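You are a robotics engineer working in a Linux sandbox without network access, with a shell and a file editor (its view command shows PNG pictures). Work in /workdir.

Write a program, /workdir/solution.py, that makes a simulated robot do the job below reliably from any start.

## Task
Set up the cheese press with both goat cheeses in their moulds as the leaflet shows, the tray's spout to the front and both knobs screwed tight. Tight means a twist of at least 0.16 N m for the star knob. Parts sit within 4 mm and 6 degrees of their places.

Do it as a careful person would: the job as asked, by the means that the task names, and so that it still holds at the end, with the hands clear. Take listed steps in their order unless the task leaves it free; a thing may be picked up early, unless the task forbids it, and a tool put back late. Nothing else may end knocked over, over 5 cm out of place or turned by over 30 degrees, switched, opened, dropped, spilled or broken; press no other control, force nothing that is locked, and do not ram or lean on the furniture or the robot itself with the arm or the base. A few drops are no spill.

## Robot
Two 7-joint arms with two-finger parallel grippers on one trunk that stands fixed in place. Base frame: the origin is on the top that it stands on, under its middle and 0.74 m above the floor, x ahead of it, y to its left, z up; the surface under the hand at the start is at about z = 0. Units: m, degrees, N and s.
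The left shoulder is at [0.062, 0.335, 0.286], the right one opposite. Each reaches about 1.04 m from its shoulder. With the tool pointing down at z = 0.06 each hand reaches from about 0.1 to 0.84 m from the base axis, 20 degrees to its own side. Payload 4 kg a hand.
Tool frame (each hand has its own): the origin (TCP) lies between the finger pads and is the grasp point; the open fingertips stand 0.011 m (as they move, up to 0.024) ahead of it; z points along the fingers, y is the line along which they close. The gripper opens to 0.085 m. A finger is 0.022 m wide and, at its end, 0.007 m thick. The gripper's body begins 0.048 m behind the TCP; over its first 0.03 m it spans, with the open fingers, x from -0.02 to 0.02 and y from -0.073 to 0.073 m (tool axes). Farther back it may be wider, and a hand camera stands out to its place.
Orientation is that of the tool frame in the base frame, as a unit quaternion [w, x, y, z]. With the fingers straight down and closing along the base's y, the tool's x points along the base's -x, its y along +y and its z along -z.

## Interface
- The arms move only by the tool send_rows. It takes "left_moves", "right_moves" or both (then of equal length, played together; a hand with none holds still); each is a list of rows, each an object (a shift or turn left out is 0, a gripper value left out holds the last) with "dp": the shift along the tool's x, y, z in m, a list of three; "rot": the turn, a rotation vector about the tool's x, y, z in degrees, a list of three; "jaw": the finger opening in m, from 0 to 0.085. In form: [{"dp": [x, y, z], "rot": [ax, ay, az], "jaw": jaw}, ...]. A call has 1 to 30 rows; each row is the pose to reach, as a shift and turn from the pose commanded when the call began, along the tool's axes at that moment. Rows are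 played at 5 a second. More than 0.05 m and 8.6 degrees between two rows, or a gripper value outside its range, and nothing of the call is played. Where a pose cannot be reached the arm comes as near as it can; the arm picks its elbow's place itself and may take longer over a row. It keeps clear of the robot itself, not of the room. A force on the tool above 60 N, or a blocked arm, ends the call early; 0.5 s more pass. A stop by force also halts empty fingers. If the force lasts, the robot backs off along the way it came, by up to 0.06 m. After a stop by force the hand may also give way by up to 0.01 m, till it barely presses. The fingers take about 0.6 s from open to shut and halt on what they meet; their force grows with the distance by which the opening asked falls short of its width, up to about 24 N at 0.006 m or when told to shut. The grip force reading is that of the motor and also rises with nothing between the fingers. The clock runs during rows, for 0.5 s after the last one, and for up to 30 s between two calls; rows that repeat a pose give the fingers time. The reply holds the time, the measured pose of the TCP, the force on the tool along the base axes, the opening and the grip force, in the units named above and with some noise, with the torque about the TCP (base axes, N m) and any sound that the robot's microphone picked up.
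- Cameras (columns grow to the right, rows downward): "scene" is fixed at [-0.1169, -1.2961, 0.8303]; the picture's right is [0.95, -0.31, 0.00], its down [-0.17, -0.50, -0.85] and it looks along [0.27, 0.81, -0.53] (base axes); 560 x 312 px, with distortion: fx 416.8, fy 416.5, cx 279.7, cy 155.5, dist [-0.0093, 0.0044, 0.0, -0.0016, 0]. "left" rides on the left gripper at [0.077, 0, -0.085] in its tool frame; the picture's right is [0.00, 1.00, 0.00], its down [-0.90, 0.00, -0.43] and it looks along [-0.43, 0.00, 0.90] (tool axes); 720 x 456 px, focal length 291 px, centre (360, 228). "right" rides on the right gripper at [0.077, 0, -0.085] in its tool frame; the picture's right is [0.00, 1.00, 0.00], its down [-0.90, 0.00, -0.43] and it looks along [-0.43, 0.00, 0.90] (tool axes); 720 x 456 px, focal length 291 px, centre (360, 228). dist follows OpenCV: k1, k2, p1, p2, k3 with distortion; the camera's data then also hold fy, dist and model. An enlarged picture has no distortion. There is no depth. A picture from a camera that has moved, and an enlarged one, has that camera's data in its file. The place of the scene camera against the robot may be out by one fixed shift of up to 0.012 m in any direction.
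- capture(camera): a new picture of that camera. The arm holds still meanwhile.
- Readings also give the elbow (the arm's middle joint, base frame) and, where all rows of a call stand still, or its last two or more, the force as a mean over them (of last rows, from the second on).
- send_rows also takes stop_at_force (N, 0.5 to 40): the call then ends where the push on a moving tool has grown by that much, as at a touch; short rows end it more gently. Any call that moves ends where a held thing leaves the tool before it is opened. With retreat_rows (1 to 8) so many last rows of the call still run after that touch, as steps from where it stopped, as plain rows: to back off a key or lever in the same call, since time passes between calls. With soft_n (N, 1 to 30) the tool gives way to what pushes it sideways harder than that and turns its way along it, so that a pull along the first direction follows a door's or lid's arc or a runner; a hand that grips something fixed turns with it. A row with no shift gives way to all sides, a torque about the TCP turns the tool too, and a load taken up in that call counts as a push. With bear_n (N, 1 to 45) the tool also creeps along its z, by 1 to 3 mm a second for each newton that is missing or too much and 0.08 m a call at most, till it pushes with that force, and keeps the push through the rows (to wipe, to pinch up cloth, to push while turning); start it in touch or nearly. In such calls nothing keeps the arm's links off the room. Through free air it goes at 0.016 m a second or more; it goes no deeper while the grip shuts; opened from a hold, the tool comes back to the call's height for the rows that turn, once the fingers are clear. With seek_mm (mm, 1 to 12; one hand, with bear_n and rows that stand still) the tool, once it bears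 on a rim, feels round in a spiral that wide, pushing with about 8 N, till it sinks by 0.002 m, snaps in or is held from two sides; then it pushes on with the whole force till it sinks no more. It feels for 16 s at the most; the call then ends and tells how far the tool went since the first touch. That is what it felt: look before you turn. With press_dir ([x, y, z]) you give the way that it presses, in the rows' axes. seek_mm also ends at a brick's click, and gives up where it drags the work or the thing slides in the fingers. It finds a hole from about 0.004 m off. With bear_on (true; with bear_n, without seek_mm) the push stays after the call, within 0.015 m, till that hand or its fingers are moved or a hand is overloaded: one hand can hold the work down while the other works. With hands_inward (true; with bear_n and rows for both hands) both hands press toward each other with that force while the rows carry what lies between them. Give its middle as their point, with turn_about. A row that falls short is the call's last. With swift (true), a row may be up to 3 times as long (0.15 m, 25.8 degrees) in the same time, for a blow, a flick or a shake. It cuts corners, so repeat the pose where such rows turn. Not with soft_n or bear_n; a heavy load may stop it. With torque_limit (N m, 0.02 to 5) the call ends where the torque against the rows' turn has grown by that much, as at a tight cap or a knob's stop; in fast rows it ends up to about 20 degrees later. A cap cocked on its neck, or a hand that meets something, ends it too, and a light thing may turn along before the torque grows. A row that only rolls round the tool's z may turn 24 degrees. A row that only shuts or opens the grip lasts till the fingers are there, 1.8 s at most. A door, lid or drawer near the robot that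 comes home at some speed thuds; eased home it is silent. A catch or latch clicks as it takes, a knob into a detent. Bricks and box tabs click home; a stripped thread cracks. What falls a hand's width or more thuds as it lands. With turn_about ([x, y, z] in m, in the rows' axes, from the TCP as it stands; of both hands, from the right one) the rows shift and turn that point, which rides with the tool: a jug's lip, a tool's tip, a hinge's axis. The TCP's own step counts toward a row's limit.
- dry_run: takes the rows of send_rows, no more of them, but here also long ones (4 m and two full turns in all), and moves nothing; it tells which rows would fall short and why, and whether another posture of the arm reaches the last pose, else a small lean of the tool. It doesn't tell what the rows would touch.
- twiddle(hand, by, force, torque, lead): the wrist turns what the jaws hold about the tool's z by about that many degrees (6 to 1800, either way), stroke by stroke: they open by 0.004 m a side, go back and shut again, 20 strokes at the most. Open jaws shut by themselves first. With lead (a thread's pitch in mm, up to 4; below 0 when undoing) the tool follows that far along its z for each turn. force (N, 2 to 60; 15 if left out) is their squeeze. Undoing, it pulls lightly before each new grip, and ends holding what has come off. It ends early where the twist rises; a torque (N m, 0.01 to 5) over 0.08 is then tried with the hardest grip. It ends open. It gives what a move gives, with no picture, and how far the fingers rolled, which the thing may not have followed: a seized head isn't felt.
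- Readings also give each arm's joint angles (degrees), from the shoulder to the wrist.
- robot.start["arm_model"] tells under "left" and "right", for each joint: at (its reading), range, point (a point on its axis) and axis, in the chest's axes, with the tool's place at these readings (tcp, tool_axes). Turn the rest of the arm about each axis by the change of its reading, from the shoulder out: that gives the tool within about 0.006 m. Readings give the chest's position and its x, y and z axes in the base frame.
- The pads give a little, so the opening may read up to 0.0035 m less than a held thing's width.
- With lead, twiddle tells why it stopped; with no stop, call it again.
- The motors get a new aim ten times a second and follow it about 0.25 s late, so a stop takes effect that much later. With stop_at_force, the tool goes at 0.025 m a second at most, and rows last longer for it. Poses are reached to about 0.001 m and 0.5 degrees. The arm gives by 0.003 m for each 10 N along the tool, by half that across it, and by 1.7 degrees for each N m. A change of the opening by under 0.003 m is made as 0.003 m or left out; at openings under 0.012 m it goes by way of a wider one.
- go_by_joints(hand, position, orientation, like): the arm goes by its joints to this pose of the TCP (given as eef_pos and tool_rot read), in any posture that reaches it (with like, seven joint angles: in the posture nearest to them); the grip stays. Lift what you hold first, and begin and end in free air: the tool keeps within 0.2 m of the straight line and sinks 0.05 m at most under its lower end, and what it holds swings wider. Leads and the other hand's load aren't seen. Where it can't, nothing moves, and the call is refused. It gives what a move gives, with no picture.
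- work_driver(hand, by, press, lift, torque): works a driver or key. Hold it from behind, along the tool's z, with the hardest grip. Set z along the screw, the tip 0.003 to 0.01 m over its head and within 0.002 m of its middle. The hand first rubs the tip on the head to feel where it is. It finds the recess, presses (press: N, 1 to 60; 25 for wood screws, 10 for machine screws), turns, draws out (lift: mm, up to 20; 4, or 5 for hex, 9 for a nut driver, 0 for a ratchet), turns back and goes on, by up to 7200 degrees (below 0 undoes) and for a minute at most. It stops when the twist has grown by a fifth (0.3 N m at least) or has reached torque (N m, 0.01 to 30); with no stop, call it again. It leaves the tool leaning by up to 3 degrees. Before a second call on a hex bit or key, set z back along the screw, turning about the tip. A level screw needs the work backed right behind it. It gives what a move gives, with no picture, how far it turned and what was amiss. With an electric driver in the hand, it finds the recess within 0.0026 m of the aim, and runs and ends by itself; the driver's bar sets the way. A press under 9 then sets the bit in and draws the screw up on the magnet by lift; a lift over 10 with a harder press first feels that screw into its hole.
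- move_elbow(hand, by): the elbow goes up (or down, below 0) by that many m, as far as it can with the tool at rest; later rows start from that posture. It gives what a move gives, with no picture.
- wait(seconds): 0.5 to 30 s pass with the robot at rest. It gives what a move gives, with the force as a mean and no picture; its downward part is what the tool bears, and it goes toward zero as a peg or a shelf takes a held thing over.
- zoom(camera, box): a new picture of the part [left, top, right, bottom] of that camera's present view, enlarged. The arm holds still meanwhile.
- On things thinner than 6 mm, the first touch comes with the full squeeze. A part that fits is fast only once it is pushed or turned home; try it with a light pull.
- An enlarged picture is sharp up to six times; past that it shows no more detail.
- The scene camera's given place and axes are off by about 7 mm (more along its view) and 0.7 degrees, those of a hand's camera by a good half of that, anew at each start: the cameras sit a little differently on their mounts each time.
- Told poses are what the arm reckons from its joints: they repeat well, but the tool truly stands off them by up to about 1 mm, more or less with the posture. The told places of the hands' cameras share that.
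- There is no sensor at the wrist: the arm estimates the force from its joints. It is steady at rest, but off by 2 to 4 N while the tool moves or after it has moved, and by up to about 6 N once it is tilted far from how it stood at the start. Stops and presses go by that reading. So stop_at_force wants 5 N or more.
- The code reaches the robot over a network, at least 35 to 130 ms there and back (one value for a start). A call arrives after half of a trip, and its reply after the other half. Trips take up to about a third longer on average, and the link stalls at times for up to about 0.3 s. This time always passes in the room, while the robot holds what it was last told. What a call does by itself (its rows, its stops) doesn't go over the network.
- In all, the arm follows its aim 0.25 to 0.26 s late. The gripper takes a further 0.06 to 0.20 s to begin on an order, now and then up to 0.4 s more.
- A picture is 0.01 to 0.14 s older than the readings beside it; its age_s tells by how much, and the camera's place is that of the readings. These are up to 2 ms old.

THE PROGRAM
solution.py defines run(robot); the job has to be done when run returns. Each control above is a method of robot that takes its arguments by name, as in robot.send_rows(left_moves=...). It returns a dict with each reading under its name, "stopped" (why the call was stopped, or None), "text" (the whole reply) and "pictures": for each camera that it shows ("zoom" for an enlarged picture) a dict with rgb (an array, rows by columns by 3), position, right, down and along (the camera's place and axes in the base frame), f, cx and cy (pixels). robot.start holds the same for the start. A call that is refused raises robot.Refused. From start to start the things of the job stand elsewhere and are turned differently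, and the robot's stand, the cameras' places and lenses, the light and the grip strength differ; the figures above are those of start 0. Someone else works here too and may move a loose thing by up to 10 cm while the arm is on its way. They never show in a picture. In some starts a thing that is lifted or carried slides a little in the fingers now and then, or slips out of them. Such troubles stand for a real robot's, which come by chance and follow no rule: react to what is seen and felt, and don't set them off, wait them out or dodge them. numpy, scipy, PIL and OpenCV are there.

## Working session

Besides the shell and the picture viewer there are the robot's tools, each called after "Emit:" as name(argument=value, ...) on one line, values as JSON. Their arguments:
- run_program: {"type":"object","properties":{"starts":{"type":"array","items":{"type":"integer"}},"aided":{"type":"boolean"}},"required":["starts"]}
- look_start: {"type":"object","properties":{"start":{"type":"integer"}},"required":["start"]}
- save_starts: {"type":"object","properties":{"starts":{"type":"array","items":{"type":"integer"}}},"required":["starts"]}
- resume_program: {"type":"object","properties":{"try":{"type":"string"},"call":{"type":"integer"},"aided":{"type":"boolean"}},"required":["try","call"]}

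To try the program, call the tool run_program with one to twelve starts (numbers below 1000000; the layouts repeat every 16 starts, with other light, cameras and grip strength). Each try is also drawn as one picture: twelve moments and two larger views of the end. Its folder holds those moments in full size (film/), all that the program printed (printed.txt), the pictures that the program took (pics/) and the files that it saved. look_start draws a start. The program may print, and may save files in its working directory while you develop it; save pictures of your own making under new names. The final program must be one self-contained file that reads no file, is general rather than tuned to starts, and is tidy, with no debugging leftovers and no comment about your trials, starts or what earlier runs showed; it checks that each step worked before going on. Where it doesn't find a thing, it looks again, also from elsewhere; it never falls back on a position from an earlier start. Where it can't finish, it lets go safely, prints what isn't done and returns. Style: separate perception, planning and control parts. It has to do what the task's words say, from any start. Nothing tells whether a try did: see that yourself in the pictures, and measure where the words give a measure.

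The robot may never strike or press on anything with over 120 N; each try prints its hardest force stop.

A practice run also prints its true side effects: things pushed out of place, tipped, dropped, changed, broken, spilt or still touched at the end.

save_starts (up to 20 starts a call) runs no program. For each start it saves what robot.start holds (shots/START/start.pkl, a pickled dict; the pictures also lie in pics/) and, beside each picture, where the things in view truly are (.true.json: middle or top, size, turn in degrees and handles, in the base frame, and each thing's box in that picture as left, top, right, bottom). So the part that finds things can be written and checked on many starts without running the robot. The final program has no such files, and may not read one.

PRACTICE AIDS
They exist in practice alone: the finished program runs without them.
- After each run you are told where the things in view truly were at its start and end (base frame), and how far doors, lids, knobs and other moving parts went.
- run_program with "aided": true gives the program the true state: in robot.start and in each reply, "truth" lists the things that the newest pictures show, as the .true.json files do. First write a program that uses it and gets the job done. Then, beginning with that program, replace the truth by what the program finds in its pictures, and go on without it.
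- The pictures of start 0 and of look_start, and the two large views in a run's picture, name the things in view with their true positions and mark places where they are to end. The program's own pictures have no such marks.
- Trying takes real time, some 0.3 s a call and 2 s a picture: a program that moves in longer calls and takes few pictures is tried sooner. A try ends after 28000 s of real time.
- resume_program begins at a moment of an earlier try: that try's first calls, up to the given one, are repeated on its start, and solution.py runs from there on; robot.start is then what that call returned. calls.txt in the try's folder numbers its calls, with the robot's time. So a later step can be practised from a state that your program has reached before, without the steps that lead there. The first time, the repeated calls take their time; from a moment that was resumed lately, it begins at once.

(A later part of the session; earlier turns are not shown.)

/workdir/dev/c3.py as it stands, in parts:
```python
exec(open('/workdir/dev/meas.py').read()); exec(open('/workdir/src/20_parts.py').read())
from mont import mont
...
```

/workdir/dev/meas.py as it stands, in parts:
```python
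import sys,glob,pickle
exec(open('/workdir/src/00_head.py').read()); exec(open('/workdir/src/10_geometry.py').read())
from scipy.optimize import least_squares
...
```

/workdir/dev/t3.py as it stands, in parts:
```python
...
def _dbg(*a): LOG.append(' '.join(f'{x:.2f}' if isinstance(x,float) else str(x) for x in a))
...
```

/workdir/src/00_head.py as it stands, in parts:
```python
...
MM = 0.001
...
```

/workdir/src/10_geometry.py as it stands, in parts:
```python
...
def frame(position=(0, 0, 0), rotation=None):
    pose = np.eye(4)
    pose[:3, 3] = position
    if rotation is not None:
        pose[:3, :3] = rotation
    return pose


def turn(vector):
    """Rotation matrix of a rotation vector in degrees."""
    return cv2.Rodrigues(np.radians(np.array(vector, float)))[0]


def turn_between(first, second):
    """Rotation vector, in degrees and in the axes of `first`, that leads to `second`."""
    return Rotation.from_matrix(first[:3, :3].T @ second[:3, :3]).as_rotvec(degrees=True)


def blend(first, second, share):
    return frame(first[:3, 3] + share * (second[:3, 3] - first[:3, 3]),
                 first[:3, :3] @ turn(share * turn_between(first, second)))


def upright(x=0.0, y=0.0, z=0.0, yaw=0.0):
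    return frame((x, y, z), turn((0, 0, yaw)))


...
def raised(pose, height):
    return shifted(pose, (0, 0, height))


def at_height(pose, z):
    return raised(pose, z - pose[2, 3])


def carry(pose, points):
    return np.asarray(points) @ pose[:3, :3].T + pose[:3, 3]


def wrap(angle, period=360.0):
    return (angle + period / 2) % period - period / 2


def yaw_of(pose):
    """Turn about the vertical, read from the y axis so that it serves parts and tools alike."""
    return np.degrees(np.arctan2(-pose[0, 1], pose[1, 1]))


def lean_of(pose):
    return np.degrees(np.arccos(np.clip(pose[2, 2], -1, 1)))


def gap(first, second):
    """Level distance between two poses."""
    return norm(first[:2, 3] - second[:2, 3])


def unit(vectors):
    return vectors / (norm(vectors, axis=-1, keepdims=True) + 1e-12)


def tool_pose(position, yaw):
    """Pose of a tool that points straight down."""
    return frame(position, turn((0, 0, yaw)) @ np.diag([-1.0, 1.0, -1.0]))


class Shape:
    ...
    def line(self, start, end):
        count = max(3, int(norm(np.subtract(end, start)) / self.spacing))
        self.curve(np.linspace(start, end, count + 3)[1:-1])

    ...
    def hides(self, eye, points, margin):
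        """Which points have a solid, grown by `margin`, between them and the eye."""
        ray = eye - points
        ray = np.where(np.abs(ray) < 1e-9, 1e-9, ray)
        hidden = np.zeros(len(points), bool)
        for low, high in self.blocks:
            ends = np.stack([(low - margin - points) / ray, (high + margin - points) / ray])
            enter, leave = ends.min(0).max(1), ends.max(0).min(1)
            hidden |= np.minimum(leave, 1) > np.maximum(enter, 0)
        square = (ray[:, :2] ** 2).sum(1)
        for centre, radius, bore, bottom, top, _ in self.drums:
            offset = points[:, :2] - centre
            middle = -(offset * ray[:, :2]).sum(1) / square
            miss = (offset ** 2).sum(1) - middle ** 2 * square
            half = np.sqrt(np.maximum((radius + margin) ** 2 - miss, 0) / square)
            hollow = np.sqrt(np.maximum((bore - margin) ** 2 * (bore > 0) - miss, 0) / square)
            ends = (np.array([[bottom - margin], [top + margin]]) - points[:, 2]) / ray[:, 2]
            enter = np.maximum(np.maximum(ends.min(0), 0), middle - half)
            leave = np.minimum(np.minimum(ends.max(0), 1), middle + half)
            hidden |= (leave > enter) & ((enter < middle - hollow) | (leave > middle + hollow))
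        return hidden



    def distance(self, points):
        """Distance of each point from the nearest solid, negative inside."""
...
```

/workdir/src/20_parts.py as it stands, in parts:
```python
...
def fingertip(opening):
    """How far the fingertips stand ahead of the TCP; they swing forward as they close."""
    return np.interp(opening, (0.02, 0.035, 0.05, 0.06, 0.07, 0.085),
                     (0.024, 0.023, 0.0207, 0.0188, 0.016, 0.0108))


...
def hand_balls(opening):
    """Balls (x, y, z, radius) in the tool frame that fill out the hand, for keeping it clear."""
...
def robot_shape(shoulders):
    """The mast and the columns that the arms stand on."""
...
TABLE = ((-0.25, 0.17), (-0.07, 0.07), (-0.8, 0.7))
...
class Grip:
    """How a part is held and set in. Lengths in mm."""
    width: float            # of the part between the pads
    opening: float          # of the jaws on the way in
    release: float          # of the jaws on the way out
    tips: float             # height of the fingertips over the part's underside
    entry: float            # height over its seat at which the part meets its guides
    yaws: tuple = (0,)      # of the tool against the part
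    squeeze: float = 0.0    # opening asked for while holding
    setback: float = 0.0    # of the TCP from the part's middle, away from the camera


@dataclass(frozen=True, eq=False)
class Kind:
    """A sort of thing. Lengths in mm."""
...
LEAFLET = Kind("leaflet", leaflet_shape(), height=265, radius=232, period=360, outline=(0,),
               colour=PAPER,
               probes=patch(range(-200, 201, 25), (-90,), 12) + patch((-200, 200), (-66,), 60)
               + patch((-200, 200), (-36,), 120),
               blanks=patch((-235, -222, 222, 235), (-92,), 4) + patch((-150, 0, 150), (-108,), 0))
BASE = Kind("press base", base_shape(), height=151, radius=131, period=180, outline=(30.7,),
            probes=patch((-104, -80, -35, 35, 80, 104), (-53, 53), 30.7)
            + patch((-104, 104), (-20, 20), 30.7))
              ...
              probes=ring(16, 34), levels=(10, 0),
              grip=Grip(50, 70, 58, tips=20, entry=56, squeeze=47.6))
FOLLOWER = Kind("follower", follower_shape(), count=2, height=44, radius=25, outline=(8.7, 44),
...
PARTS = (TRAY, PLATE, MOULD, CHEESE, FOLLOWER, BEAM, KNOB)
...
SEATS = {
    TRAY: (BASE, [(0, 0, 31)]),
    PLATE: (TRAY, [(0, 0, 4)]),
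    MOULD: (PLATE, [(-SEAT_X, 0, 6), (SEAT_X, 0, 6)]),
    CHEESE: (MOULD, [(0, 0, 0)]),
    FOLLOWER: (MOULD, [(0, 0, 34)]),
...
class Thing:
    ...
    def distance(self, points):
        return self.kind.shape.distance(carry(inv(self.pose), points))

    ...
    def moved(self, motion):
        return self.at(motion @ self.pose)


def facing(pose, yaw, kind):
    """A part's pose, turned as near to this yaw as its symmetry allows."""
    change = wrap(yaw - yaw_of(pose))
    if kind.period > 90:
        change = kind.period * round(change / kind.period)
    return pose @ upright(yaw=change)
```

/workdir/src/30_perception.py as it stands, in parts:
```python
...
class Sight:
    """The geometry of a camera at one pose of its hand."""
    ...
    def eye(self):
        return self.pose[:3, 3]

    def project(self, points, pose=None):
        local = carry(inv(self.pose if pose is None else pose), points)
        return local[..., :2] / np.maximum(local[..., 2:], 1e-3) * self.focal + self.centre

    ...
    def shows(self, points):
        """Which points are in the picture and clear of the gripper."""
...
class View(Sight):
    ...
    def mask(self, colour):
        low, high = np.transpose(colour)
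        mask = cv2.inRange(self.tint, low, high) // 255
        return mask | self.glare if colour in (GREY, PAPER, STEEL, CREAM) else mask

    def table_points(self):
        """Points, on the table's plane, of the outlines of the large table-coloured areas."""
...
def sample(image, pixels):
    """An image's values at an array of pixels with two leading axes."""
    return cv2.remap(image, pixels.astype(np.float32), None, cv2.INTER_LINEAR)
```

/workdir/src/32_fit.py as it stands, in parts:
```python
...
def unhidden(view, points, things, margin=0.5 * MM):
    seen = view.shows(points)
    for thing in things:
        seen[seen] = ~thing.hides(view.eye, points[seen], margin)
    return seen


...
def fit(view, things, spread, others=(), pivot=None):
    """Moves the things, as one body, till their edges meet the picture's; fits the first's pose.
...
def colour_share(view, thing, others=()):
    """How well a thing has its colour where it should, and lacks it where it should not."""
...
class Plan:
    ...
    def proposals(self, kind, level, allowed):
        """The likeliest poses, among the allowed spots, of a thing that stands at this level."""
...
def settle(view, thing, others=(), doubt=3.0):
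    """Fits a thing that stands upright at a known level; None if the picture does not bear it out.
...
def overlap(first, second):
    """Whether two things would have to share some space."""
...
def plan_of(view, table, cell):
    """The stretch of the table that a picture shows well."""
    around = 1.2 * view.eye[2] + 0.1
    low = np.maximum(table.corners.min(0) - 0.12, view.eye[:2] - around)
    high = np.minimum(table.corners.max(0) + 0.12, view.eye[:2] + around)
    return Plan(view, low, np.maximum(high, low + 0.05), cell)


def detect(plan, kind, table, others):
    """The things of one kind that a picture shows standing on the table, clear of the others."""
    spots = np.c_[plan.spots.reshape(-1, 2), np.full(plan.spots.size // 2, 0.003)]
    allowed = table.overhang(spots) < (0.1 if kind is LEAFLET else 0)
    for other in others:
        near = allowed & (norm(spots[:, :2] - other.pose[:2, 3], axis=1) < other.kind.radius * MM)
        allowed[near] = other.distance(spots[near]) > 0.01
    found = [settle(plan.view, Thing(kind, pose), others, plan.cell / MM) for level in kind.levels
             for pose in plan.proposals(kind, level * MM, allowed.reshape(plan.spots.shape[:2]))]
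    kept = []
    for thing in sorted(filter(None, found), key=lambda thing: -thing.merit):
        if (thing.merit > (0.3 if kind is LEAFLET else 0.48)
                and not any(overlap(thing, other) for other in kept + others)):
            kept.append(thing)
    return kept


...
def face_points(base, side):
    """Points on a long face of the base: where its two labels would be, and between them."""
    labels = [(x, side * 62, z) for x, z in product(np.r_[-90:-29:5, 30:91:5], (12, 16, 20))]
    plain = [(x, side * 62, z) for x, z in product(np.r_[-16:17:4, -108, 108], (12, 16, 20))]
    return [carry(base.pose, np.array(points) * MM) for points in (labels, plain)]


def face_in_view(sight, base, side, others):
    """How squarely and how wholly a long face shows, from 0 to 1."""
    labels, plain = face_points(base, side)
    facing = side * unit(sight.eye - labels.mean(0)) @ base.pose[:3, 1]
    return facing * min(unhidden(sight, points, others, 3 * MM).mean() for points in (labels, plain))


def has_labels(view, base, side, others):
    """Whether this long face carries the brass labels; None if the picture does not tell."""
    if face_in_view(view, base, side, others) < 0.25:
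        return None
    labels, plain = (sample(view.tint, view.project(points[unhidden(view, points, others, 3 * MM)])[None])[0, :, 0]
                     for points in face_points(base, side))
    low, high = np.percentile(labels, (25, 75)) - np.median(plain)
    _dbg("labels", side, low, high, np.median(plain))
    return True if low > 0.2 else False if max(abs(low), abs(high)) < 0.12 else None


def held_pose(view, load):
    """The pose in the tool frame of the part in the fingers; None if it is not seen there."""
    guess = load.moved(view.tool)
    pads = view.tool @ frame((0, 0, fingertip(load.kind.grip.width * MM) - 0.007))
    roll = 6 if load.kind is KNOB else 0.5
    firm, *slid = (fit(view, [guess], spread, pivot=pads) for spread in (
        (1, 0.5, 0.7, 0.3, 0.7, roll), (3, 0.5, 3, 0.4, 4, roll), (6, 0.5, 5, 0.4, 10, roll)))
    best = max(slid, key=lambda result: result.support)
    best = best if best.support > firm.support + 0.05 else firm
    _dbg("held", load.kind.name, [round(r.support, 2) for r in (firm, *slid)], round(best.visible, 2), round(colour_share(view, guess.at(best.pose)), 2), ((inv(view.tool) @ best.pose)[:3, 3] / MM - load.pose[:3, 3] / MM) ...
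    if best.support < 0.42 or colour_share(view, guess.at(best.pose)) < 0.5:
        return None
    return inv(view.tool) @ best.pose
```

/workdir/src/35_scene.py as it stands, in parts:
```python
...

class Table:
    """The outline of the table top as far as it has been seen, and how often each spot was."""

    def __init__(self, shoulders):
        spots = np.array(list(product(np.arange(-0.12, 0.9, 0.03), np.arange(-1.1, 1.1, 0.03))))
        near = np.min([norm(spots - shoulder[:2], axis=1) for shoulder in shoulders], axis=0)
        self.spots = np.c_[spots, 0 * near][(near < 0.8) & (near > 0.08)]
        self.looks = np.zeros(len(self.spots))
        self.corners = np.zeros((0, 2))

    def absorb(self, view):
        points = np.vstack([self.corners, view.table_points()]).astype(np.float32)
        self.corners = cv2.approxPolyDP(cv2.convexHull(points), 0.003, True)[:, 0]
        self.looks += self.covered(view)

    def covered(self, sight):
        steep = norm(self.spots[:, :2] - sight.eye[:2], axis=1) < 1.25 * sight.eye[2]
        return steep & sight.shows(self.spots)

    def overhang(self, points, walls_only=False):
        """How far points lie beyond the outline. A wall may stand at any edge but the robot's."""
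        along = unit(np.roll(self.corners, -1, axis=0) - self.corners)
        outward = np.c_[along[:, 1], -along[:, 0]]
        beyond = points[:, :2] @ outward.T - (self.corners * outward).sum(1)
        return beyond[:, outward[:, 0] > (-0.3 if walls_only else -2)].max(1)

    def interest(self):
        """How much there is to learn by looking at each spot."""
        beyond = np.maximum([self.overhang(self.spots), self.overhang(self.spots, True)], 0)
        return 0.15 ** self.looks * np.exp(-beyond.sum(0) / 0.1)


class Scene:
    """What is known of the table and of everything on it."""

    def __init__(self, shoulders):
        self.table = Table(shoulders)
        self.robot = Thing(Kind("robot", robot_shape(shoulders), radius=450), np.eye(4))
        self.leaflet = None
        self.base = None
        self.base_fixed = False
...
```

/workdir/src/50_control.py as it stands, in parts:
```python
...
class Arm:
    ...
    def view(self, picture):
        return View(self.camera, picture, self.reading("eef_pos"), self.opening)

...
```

View /workdir/dev/a.png

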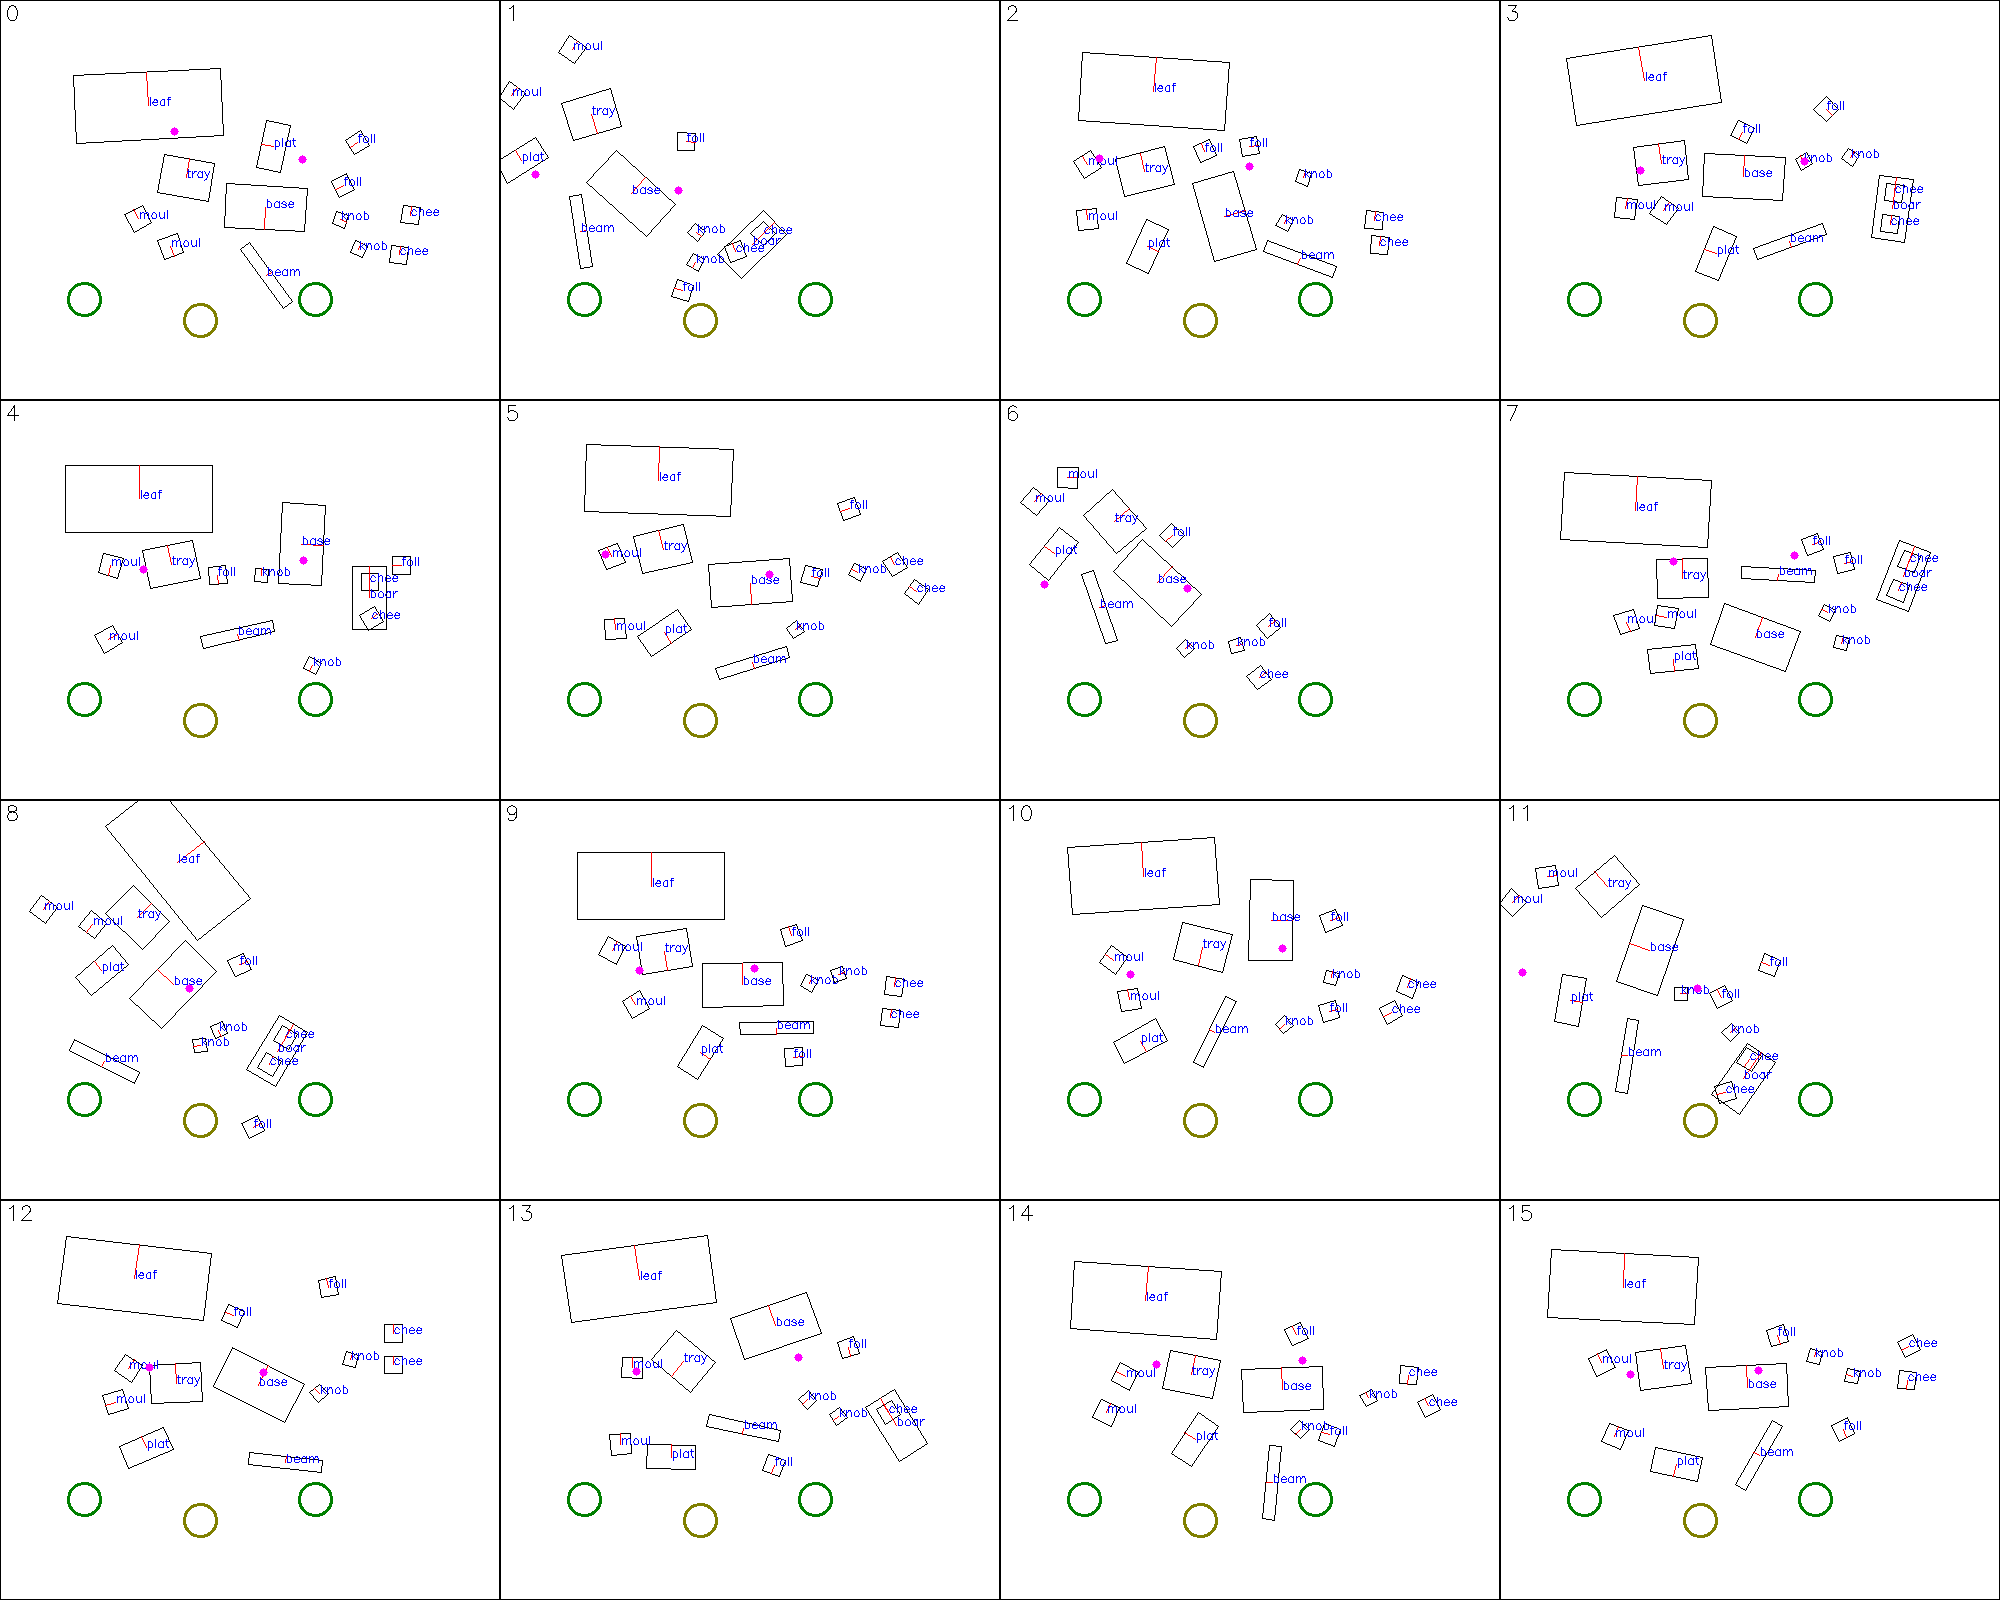

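```bash
cd /workdir; python3 - <<'E'
import re
p='src/35_scene.py'; s=open(p).read()
s=s[:s.index('class Table:')]+'''class Table:
    """The table top as far as it has been seen: its outline, and a grid of spots on it."""

    def __init__(self, shoulders):
        spots = np.array(list(product(np.arange(-0.18, 0.9, 0.03), np.arange(-1.1, 1.1, 0.03))))
        near = np.min([norm(spots - shoulder[:2], axis=1) for shoulder in shoulders], axis=0)
        self.spots = np.c_[spots, 0 * near][(near < 0.8) & (near > 0.08)]
        self.looks = np.zeros(len(self.spots))
        self.bare = np.zeros(len(self.spots), bool)
        self.corners = np.zeros((0, 2))

    def absorb(self, view, things=()):
        points = np.vstack([self.corners, view.table_points()]).astype(np.float32)
        self.corners = cv2.approxPolyDP(cv2.convexHull(points), 0.003, True)[:, 0]
        covered = self.covered(view, things)
        self.looks += covered
        self.bare |= covered & (sample(view.mask(TABLE), view.project(self.spots)[None])[0] > 0)

    def covered(self, sight, things):
        """The spots that a camera sees steeply enough to find a part there."""
        steep = norm(self.spots[:, :2] - sight.eye[:2], axis=1) < 1.25 * sight.eye[2]
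        steep[steep] = unhidden(sight, self.spots[steep] + (0, 0, 0.01), things, 0.005)
        return steep

    def overhang(self, points):
        """How far points lie beyond the robot's edge, and beyond the edges that may have a wall."""
        along = unit(np.roll(self.corners, -1, axis=0) - self.corners)
        outward = np.c_[along[:, 1], -along[:, 0]]
        beyond = points[:, :2] @ outward.T - (self.corners * outward).sum(1)
        front = outward[:, 0] < -0.3
        return np.array([beyond[:, edges].max(1, initial=-1) for edges in (front, ~front)])

    def interest(self):
        """How much there is to learn by looking at each spot."""
        front, wall = np.maximum(self.overhang(self.spots), 0)
        return 0.15 ** self.looks * np.exp(-front / 0.15 - wall / 0.05)


class Scene:
    """What is known of the table and of everything on it."""

    def __init__(self, shoulders):
        self.table = Table(shoulders)
        self.robot = Thing(Kind("robot", robot_shape(shoulders), radius=450), np.eye(4))
        self.leaflet = None
        self.base = None
        self.front = np.zeros(2)    # sum of the ways that pictures show the base to face
        self.loose = []
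        self.fitted = {}            # by kind and number of the seat

    @property
    def press(self):
        return [self.base, *self.fitted.values()] if self.base else []

    @property
    def fixtures(self):
        return [self.robot] + [self.leaflet] * bool(self.leaflet)

    @property
    def front_known(self):
        return norm(self.front) > 1.5

    def things(self, *without):
        return [thing for thing in self.fixtures + self.press + self.loose if thing not in without]

    def of_kind(self, kind):
        return [thing for thing in self.loose if thing.kind is kind]

    def free_seats(self, kind):
        return [index for index in range(kind.count) if (kind, index) not in self.fitted]

    def support(self, kind, index):
        """The thing that holds a seat."""
        below = SEATS[kind][0]
        return self.base if below is BASE else self.fitted[below, index % below.count]

    def seat(self, kind, index):
        places = SEATS[kind][1]
        return self.support(kind, index).pose @ frame(np.array(places[index % len(places)]) * MM)

    def complete(self):
        return bool(self.base) and all(len(self.of_kind(kind)) >= len(self.free_seats(kind))
                                       for kind in PARTS)

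    def absorb(self, view):
        """Takes in a picture from well above the table."""
        self.table.absorb(view, self.fixtures + self.press)
        plan = plan_of(view, self.table, 0.003)
        for leaflet in detect(plan_of(view, self.table, 0.006), LEAFLET, self.table, [self.robot]):
            if leaflet.merit > (self.leaflet.merit if self.leaflet else 0):
                self.leaflet = leaflet
        if self.front_known:
            self.track_press(view)
        else:
            for base in detect(plan, BASE, self.table, self.fixtures)[:1]:
                self.read_front(view, base)
        standing = self.fixtures + self.press
        self.loose = [thing for thing in self.loose if not self.gone(view, thing)
                      and not any(overlap(thing, other) for other in standing)]
        for kind in filter(self.free_seats, PARTS):
            for new in detect(plan, kind, self.table, standing):
                rivals = [old for old in self.loose if overlap(old, new)]
                if all(new.merit > old.merit - 0.1 * (old.kind is kind) for old in rivals):
                    self.loose = [old for old in self.loose if old not in rivals] + [new]
        _dbg("scene", [(t.kind.name[:4], *(t.pose[:2, 3] / MM).round().astype(int).tolist(), round(yaw_of(t.pose)), round(float(t.merit), 2)) for t in self.things(self.robot, *self.fitted.values())], self.front.round(1))

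    def read_front(self, view, base):
        """Notes what a picture tells of the base, and turns it so that its labels face its -y."""
        for side in (-1, 1):
            sign = label_sign(view, base, side, self.things(self.base))
            self.front += sign * side * base.pose[:2, 1]
        if base.merit > (self.base.merit - 0.1 if self.base else 0):
            self.base = base
        if self.front @ self.base.pose[:2, 1] > 0:
            self.base.pose = self.base.pose @ upright(yaw=180)

    def gone(self, view, thing):
        """Whether a picture has a clear view of a thing's place and does not show it there."""
        others = self.things(thing)
        outline = carry(thing.pose, thing.kind.shape.points)
        return (gap(thing.pose, view.pose) < 0.9 * view.eye[2]
                and unhidden(view, outline, others, 5 * MM).mean() > 0.85
                and settle(view, thing, others, 6.0) is None)

    def track_press(self, view, carried=()):
        """Measures the press anew, searching round about if it has moved. True if it was seen."""
        others = self.fixtures + self.loose + list(carried)
        doubt = 1.5 if view.camera.calibrated else 6.0
        result = fit(view, self.press, (doubt, doubt, doubt / 2, 0.1, 0.1, doubt / 3), others)
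        _dbg("press", round(result.support, 2), round(result.visible, 2), (result.pose[:3, 3] / MM).round(1), round(yaw_of(result.pose), 2))
        if result.visible < 0.15:
            return False
        if result.support < 0.5:
            plan = plan_of(view, self.table, 0.003)
            near = norm(plan.spots - self.base.pose[:2, 3], axis=2) < 0.15
            for pose in [self.base.pose] + plan.proposals(BASE, 0.0, near):
                motion = facing(pose, yaw_of(self.base.pose), BASE) @ inv(self.base.pose)
                other = fit(view, [thing.moved(motion) for thing in self.press],
                            (4, 4, doubt / 2, 0.1, 0.1, 2), others)
                if other.visible > 0.15 and other.support > result.support + 0.05:
                    result = other
        if result.support < 0.42:
            return False
        if view.camera.calibrated or gap(result.pose, self.base.pose) > 0.015:
            motion = levelled(result.pose, 0) @ inv(self.base.pose)
            for thing in self.press:
                thing.pose = motion @ thing.pose
        return True

    def measure(self, view, thing, doubt, carried=()):
        """Fits one part of the press by itself; None if the picture does not show it there."""
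        others = self.things(thing) + list(carried)
        swing = np.degrees(doubt / thing.kind.radius) if thing.kind.period else 0.01
        result = fit(view, [thing], (doubt, doubt, doubt / 2, doubt / 3, doubt / 3, swing), others)
        _dbg("measure", thing.kind.name, round(result.support, 2), round(result.visible, 2), round(colour_share(view, thing.at(result.pose), others), 2), ((inv(thing.pose) @ result.pose)[:3, 3] / MM).round(1), turn_between(thing.pose, result.pose).round(1))
        return result.pose if result.support > 0.45 and result.visible > 0.15 else None
'''
open(p,'w').write(s)

p='src/32_fit.py'; s=open(p).read()
s=s.replace('''    allowed = table.overhang(spots) < (0.1 if kind is LEAFLET else 0)
''','''    front, wall = table.overhang(spots)
    allowed = (front < -0.03) & (wall < 0.1) if kind is LEAFLET else (front < 0) & (wall < 0)
''')
a=s.index('def has_labels'); b=s.index('def held_pose')
s=s[:a]+'''def label_sign(view, base, side, others):
    """1 if this long face shows the brass labels, -1 if it is plain, 0 if that is unclear."""
    if face_in_view(view, base, side, others) < 0.25:
        return 0
    shown = [points[unhidden(view, points, others, 3 * MM)] for points in face_points(base, side)]
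    labels, plain = (sample(view.tint, view.project(points)[None])[0, :, 0] for points in shown)
    low, middle, high = np.percentile(labels, (25, 50, 75)) - np.median(plain)
    _dbg("labels", side, round(low, 2), round(middle, 2), round(high, 2), round(np.median(plain), 2))
    return 1 if middle > 0.2 else -1 if max(-low, high) < 0.1 else 0


'''+s[b:]
open(p,'w').write(s)

p='src/10_geometry.py'; s=open(p).read()
s=s.replace("        return hidden\n\n\n\n    def distance","        return hidden\n\n    def distance")
s=s.replace('''def gap(first, second):''','''def levelled(pose, z):
    return upright(*pose[:2, 3], z, yaw_of(pose))


def gap(first, second):''')
open(p,'w').write(s)
E
cat > src/40_planning.py <<'E'


# ----------------------------------------------------------------------------
# Planning
# ----------------------------------------------------------------------------

OPEN = 0.085
MAX_TWIST = 160
TRAVEL = 0.178      # height at which the fingertips, or a load's underside, cross the table
TILTS = (0, -8, 8, -16, 16, -24, 24)


class Reach:
    """Where an arm can go with its elbow up. Twist is 0 with the camera on the far side."""

    def __init__(self, start, name):
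        model = start["arm_model"][name]
        chest = frame(start["chest position"], np.transpose(start["chest axes"]))
        joints = carry(chest, model["point"])
        self.shoulder = np.r_[joints[0, :2], joints[1, 2]]
        self.upper = norm(joints[3] - joints[1])
        self.fore = norm(joints[5] - joints[3])
        self.hand = norm(carry(chest, model["tcp"]) - joints[5])
        bends = np.cos(np.radians(model["range"][3]))
        self.longest, self.shortest = np.sqrt(
            self.upper ** 2 + self.fore ** 2 + 2 * self.upper * self.fore * bends)
        self.wrist_bend = model["range"][5][1]
        self.roll_sense = -np.sign(np.dot(model["axis"][6], model["tool_axes"][2]))

    def wrist(self, pose):
        return pose[:3, 3] - self.hand * pose[:3, 2] - self.shoulder

    def azimuth(self, pose):
        x, y, _ = self.wrist(pose)
        return np.degrees(np.arctan2(y, x))

    def twist(self, pose, near=0.0):
        return near + wrap(yaw_of(pose) - self.azimuth(pose) - 180 - near)

    def twisted(self, position, twist):
        """The upright pose with this twist."""
        return tool_pose(position, self.azimuth(tool_pose(position, 0)) + 180 + twist)

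    def station(self, azimuth, radius, z, twist=0.0):
        return self.twisted(carry(upright(*self.shoulder[:2], z, azimuth), (radius, 0, 0)), twist)

    def margin(self, pose):
        """About how far, in m, the pose lies inside the arm's range."""
        wrist = self.wrist(pose)
        span, level = norm(wrist), norm(wrist[:2])
        cosine = (span ** 2 + self.fore ** 2 - self.upper ** 2) / (2 * span * self.fore)
        rise = np.arctan2(wrist[2], level) - np.arccos(np.clip(cosine, -1, 1))
        forearm = np.r_[np.cos(rise) * wrist[:2] / level, np.sin(rise)]
        bend = np.degrees(np.arccos(np.clip(forearm @ pose[:3, 2], -1, 1)))
        return min(span - self.shortest, self.longest - span, (self.wrist_bend - bend) * 2 * MM,
                   level - 0.13)

    def lowered(self, pose):
        """The pose, or, where that is too far away, the highest one under it that is not."""
        while self.margin(pose) < 0.008 and norm(self.wrist(pose)[:2]) > 0.4 and pose[2, 3] > 0:
            pose = raised(pose, -0.005)
        return pose

    def crossing(self, start, twist, goal, bow=0.0):
        """Poses from start to goal that pass round the shoulder and spare the wrist's end stop."""
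        yaws = [self.azimuth(start) + twist, self.azimuth(goal) + self.twist(goal)]
        leans = [upright(yaw=-yaw - 180) @ pose for yaw, pose in zip(yaws, (start, goal))]
        radii = [norm(pose[:2, 3] - self.shoulder[:2]) for pose in (start, goal)]
        poses = []
        for share in np.linspace(0, 1, 19):
            spot = start[:3, 3] + share * (goal[:3, 3] - start[:3, 3])
            out = spot[:2] - self.shoulder[:2]
            bulge = np.sin(np.pi * share)
            least = min(np.interp(share, (0, 1), radii), 0.27)
            spot[:2] = self.shoulder[:2] + unit(out) * max(norm(out) + bow * bulge, least)
            yaw = np.interp(share, (0, 1), yaws) + 180
            poses.append(self.lowered(frame(spot, turn((0, 0, yaw)) @ blend(*leans, share)[:3, :3])))
        return poses


def arm_gap(reach, pose, other_reach, other_pose):
    """Level distance between two arms, each taken as the line from its shoulder to its hand."""
    lines = [np.linspace(arm.shoulder[:2], at[:2, 3], 12)
             for arm, at in ((reach, pose), (other_reach, other_pose))]
    return norm(lines[0][:, None] - lines[1], axis=2).min()


def effort(arm, pose):
    """About how many seconds an arm takes to a pose."""
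    return max(gap(pose, arm.pose) / 0.2, abs(arm.reach.twist(pose) - arm.twist) / 40)


def hold_on(kind, yaw, tilt):
    """The tool's pose in the frame of a part that it holds, tilted about its closing line."""
    grip = kind.grip
    tips = tool_pose((0, 0, (grip.tips + 11 * abs(np.sin(np.radians(tilt)))) * MM), yaw)
    return (tips @ frame((-grip.setback * MM, 0, 0), turn((0, tilt, 0)))
            @ frame((0, 0, -fingertip(grip.width * MM))))


def turned_alike(pose, kind):
    """The poses that a part's symmetry makes as good as this one."""
    step = kind.period if kind.period > 90 else 15
    return [pose @ upright(yaw=yaw) for yaw in np.arange(0, 360, step)]


def bulk(opening, load=None):
    """Balls in the tool frame that fill out the hand and outline its load."""
    if load is None:
        return hand_balls(opening)
    points = load.kind.shape.points[::5]
    points = carry(load.pose, np.vstack([points, points * (1, 1, 0)]))
    return np.vstack([hand_balls(opening), np.c_[points, np.zeros(len(points))]])


def travel_height(pose, balls):
    """The height of the TCP at which everything on a hand clears the press."""
    return TRAVEL + (balls[:, 3] - balls[:, :3] @ pose[2, :3]).max()


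def overhead(reach, pose, balls):
    """The pose over a working pose that the hand comes to and looks from."""
    return reach.lowered(at_height(pose, max(travel_height(pose, balls), pose[2, 3] + 0.02)))


@dataclass
class Pick:
    """A way to take a part."""
    cost: float
    arm: object
    thing: Thing
    pose: np.ndarray    # of the tool
    hold: np.ndarray    # of the tool in the part's frame
    place: np.ndarray   # of the tool at the seat; None where the part has to be put aside first


class Planner:
    """Chooses where to look from, which hand takes a part and how, and the ways between."""

    def __init__(self, scene, arms):
        self.scene = scene
        self.arms = arms

    def other(self, arm):
        return self.arms[arm is self.arms[0]]

    def crowding(self, poses, balls, least, ample, without=None):
        """A cost for each thing that the balls come nearer to than is ample; inf under `least`."""
        points = np.vstack([carry(pose, balls[:, :3]) for pose in poses])
        radii = np.tile(balls[:, 3], len(poses))
        over_edge = (self.scene.table.overhang(points)[1] + radii).max()
        cost = max(over_edge + 0.02, 0) / 0.02
        for thing in self.scene.things(without):
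            near = norm(points[:, :2] - thing.pose[:2, 3], axis=1) < thing.kind.radius * MM + 0.1
            room = (thing.distance(points[near]) - radii[near]).min(initial=1)
            cost += np.inf if room < least else 3 * max(1 - room / ample, 0) ** 2
        return cost

    def stance(self, reach, pose, opening, lift, without=None):
        """What it costs to work at a pose, and to come to it from `lift` above."""
        column = [raised(pose, height) for height in np.linspace(0, lift, 8)]
        margin, twist = min(map(reach.margin, column[::7])), abs(reach.twist(pose))
        if margin < 0.006 or twist > MAX_TWIST:
            return np.inf
        return (2 * max(1 - margin / 0.05, 0) + (twist / MAX_TWIST) ** 4
                + self.crowding(column, hand_balls(opening), 0.0015, 0.02, without))

    def route(self, arm, goal, start=None, load=None):
        """Legs up, across and down from where the arm is, or from `start`; None without a way."""
        twist = arm.twist if start is None else arm.reach.twist(start)
        start = arm.pose if start is None else start
        balls = bulk(OPEN, load or arm.load)
        lowest = max(*(max(pose[2, 3], travel_height(pose, balls)) for pose in (start, goal)))
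        best, best_cost = None, np.inf
        for rise, bow in product((0, 0.06, 0.12, 0.18), (0, -0.1, 0.1)):
            cost = 6 * rise + 4 * abs(bow)
            if cost < best_cost:
                poses = arm.reach.crossing(at_height(start, lowest + rise), twist,
                                           at_height(goal, lowest + rise), bow)
                cost += self.crowding(poses[1:-1], balls, 0.004, 0.025, load and load.origin)
                if cost < best_cost and min(map(arm.reach.margin, poses[1:-1])) > 0:
                    best, best_cost = poses, cost
        return best and [[start, best[0]], best, [best[-1], goal]]

    def in_the_open(self, pose):
        """Whether a hand here is well clear of the walls and of the mast."""
        return self.scene.table.overhang(pose[None, :3, 3])[1, 0] < -0.13 and norm(pose[:2, 3]) > 0.2

    def parking(self, arm, poses):
        """Where the other arm has to wait while this one goes through the poses, if not as it is."""
        idle = self.other(arm)

        def room(spot):
            return min(arm_gap(arm.reach, pose, idle.reach, spot) for pose in poses)

        if room(idle.pose) > 0.3:
            return None
        spots = [idle.reach.station(azimuth, 0.26, 0.42) for azimuth in range(-110, 111, 10)]
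        spot = max(filter(self.in_the_open, spots), default=idle.pose,
                   key=lambda spot: min(room(spot), 0.42) - 0.003 * effort(idle, spot))
        return spot if room(spot) > room(idle.pose) + 0.02 else None

    def lookouts(self):
        """Arms and poses to look for parts from, the most promising first."""
        table, options = self.scene.table, []
        interest, tall = table.interest(), self.scene.fixtures + self.scene.press
        for arm, azimuth, radius, twist in product(self.arms, range(-108, 109, 18),
                                                   (0.26, 0.38, 0.5), (-120, -60, 0, 60, 120)):
            pose = arm.reach.station(azimuth, radius, 0.36, twist)
            if (arm.reach.margin(pose) > 0.01 and self.in_the_open(pose)
                    and table.overhang(pose[None, :3, 3])[0, 0] < 0.08):
                gain = interest[table.covered(Sight(arm.camera, pose, OPEN), tall)].sum()
                other = self.other(arm)
                in_the_way = arm_gap(arm.reach, pose, other.reach, other.pose) < 0.3
                options.append((gain / (6 + effort(arm, pose) + 4 * in_the_way), arm, pose))
        return [option[1:] for option in sorted(options, key=lambda option: -option[0])]

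    def face_lookouts(self):
        """Arms and poses that show a long face of the base, the best first."""
        base, options = self.scene.base, []
        for arm, side, along, away, twist in product(self.arms, (-1, 1), (-0.1, 0, 0.1),
                                                     (0.14, 0.22, 0.3), range(-150, 151, 30)):
            pose = arm.reach.twisted(carry(base.pose, (along, side * away, 0.21)), twist)
            if (arm.reach.margin(pose) > 0.01 and self.in_the_open(pose) and effort(arm, pose) > 0.4
                    and self.crowding([pose], hand_balls(OPEN), 0.02, 0.02) < np.inf):
                sight = Sight(arm.camera, pose, OPEN)
                whole = sight.shows(carry(base.pose, BASE.shape.points)).mean()
                merit = whole * face_in_view(sight, base, side, self.scene.things(base))
                options.append((merit - 0.02 * effort(arm, pose), arm, pose))
        return [option[1:] for option in sorted(options, key=lambda option: -option[0])]

    def calibration_poses(self, arm, thing):
        """Poses over a thing that differ in turn and height; None where there is no room."""
        spot = thing.pose[:2, 3]
        away = spot - arm.reach.shoulder[:2]
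        spot = spot + unit(away) * (np.clip(norm(away), 0.28, 0.6) - norm(away))
        sense = 1 if arm.twist < 0 else -1
        poses = [arm.reach.twisted((*spot, z), sense * twist)
                 for z, twist in ((0.21, -100), (0.3, -35), (0.2, 35), (0.29, 100))]
        outline = carry(thing.pose, thing.kind.shape.points)
        shown = min(Sight(arm.camera, pose, OPEN).shows(outline).mean() for pose in poses)
        usable = (shown > 0.4 and min(map(arm.reach.margin, poses)) > 0.005
                  and self.crowding(poses, hand_balls(OPEN), 0.015, 0.015) < 2)
        return poses if usable else None

    def placings(self, arm, kind, hold, seats):
        """(cost, key, tool pose) for each way to set a held part on the seats, the best first."""
        options = []
        for key, seat in seats:
            for pose in turned_alike(seat, kind):
                pose = pose @ hold
                lift = max(TRAVEL - 0.01 - seat[2, 3], 0.02) if seat[2, 3] > 0.02 else 0.08
                cost = self.stance(arm.reach, pose, kind.grip.release * MM, lift)
                options.append((cost, key, pose))
        return sorted((option for option in options if option[0] < np.inf), key=lambda o: o[0])

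    def seatings(self, arm, kind, hold):
        """The ways to set a held part into the press."""
        if lean_of(hold) < 173:
            return []
        seats = [(index, raised(self.scene.seat(kind, index), kind.grip.drop * MM))
                 for index in self.scene.free_seats(kind)]
        return self.placings(arm, kind, hold, seats)

    def asides(self, arm, kind, hold):
        """The ways to put a held part on the table, where a hand that can seat it can take it."""
        table = self.scene.table
        upright_hold = hold_on(kind, kind.grip.yaws[0], 0)
        takers = [taker for taker in self.arms if self.seatings(taker, kind, upright_hold)]
        taken = table.spots[~table.bare]
        options = []
        for spot in table.spots[table.bare]:
            room = min(norm(taken - spot, axis=1).min(),
                       *(thing.distance(spot[None] + (0, 0, 0.01))[0] for thing in self.scene.things()))
            room -= kind.radius * MM
            pose = tool_pose(spot + (0, 0, 0.05), 0)
            margin = min(arm.reach.margin(pose),
                         max((taker.reach.margin(pose) for taker in takers or self.arms)))
            if room > 0.005 and margin > 0.02:
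                options.append((min(room, 0.06) + min(margin, 0.08) - 0.03 * gap(pose, arm.pose), spot))
        options.sort(key=lambda option: -option[0])
        yaws = range(0, int(kind.period), 45) if kind.period > 90 else (0,)
        return self.placings(arm, kind, hold, [(None, upright(*spot, yaw))
                                               for _, spot in options[:4] for yaw in yaws])

    def picks(self, kind):
        """The ways to take a loose part of this kind, the best first."""
        options = []
        for arm, yaw, tilt in product(self.arms, kind.grip.yaws, TILTS):
            hold = hold_on(kind, yaw, tilt)
            seatings = self.seatings(arm, kind, hold)
            onward, _, place = seatings[0] if seatings else (8 + abs(tilt) / 6, None, None)
            for thing in self.scene.of_kind(kind):
                for pose in turned_alike(thing.pose, kind):
                    pose = pose @ hold
                    lift = max(kind.height - kind.grip.tips + 20, 50) * MM
                    cost = (self.stance(arm.reach, pose, kind.grip.opening * MM, lift, thing) + onward
                            + 0.1 * effort(arm, pose) + (not arm.camera.calibrated) - 2 * thing.merit)
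                    options.append(Pick(cost, arm, thing, pose, hold, place))
        return sorted((pick for pick in options if pick.cost < np.inf), key=lambda pick: pick.cost)
E
python3 - <<'E'
p='/workdir/src/20_parts.py'; s=open(p).read()
s=s.replace('''    setback: float = 0.0    # of the TCP from the part's middle, away from the camera
''','''    setback: float = 0.0    # of the TCP from the part's middle, away from the camera
    drop: float = 0.0       # height over its seat at which it is let go
''')
s=s.replace("grip=Grip(50, 70, 58, tips=20, entry=56, squeeze=47.6))","grip=Grip(50, 70, 58, tips=20, entry=56, squeeze=47.6, drop=38.5))")
open(p,'w').write(s)
p='/workdir/src/40_planning.py'; s=open(p).read()
s=s.replace('''    def route(self, arm, goal, start=None, load=None):
        """Legs up, across and down from where the arm is, or from `start`; None without a way."""
        twist = arm.twist if start is None else arm.reach.twist(start)
        start = arm.pose if start is None else start
        balls = bulk(OPEN, load or arm.load)
''','''    def route(self, arm, goal, pick=None):
        """Legs up, across and down from where the arm is, or from a pick; None without a way."""
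        start, twist, load = arm.pose, arm.twist, arm.load
        if pick:
            start, twist, load = pick.pose, arm.reach.twist(pick.pose), pick.thing.at(inv(pick.hold))
        balls = bulk(OPEN, load)
''').replace("load and load.origin","pick and pick.thing").replace("lowest = max(*(max(pose[2, 3], travel_height(pose, balls)) for pose in (start, goal)))","lowest = max(max(pose[2, 3], travel_height(pose, balls)) for pose in (start, goal))")
open(p,'w').write(s)
E
sed -i '/^OPEN = 0.085$/d' src/50_control.py; grep -n "tighten\|twiddle\|strokes\|rolled" -r runs/009_start0/printed.txt | cut -c1-900 | head
```

```text
1:['clock: 247.7', 'right_eef_pos: [0.3166, -0.2738, 0.1733]', 'right_tool_rot: [-0.001, -0.69, 0.724, 0.002]', 'right_ft_force: [-0.3, 0.7, 0.6]', 'right_mean force: [-0.49, 0.61, 0.57]', 'right_ft_torque: [-0.2, -0.11, -0.23]', 'right_gripper_width: 0.0552', 'right_grasp_force: 0.0', 'right_joint angles: [4.2, 5.8, -8.3, 129.1, 1.0, 45.3, -106.0]', 'fingers rolled: 360.0', 'strokes: 3']
2:137.1828420162201 ['stopped', 'text', 'clock', 'chest position', 'chest axes', 'fingers rolled', 'strokes', 'truth', 'pictures']
4:['clock: 280.2', 'right_eef_pos: [0.3164, -0.2732, 0.1726]', 'right_tool_rot: [0.001, -0.691, 0.722, 0.0]', 'right_ft_force: [-0.8, 0.8, 0.6]', 'right_mean force: [-0.83, 0.82, 0.52]', 'right_ft_torque: [-0.21, -0.19, -0.15]', 'right_gripper_width: 0.0552', 'right_grasp_force: 0.1', 'right_joint angles: [8.3, 5.6, -4.1, 129.5, 0.5, 44.8, -105.2]', 'fingers rolled: 360.0', 'strokes: 3']
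5:139.59263038635254 ['stopped', 'text', 'clock', 'chest position', 'chest axes', 'fingers rolled', 'strokes', 'truth', 'pictures']
7:['clock: 339.9', 'right_eef_pos: [0.3164, -0.2738, 0.1704]', 'right_tool_rot: [0.001, -0.69, 0.724, -0.003]', 'right_ft_force: [0.3, -0.5, 0.6]', 'right_mean force: [0.39, -0.49, 0.61]', 'right_ft_torque: [0.0, -0.15, 0.02]', 'right_gripper_width: 0.0552', 'right_grasp_force: 0.0', 'right_joint angles: [12.8, 5.7, 0.4, 130.0, 0.4, 44.2, -105.4]', 'fingers rolled: 720.0', 'strokes: 5']
8:286.4760584831238 ['stopped', 'text', 'clock', 'chest position', 'chest axes', 'fingers rolled', 'strokes', 'truth', 'pictures']
```

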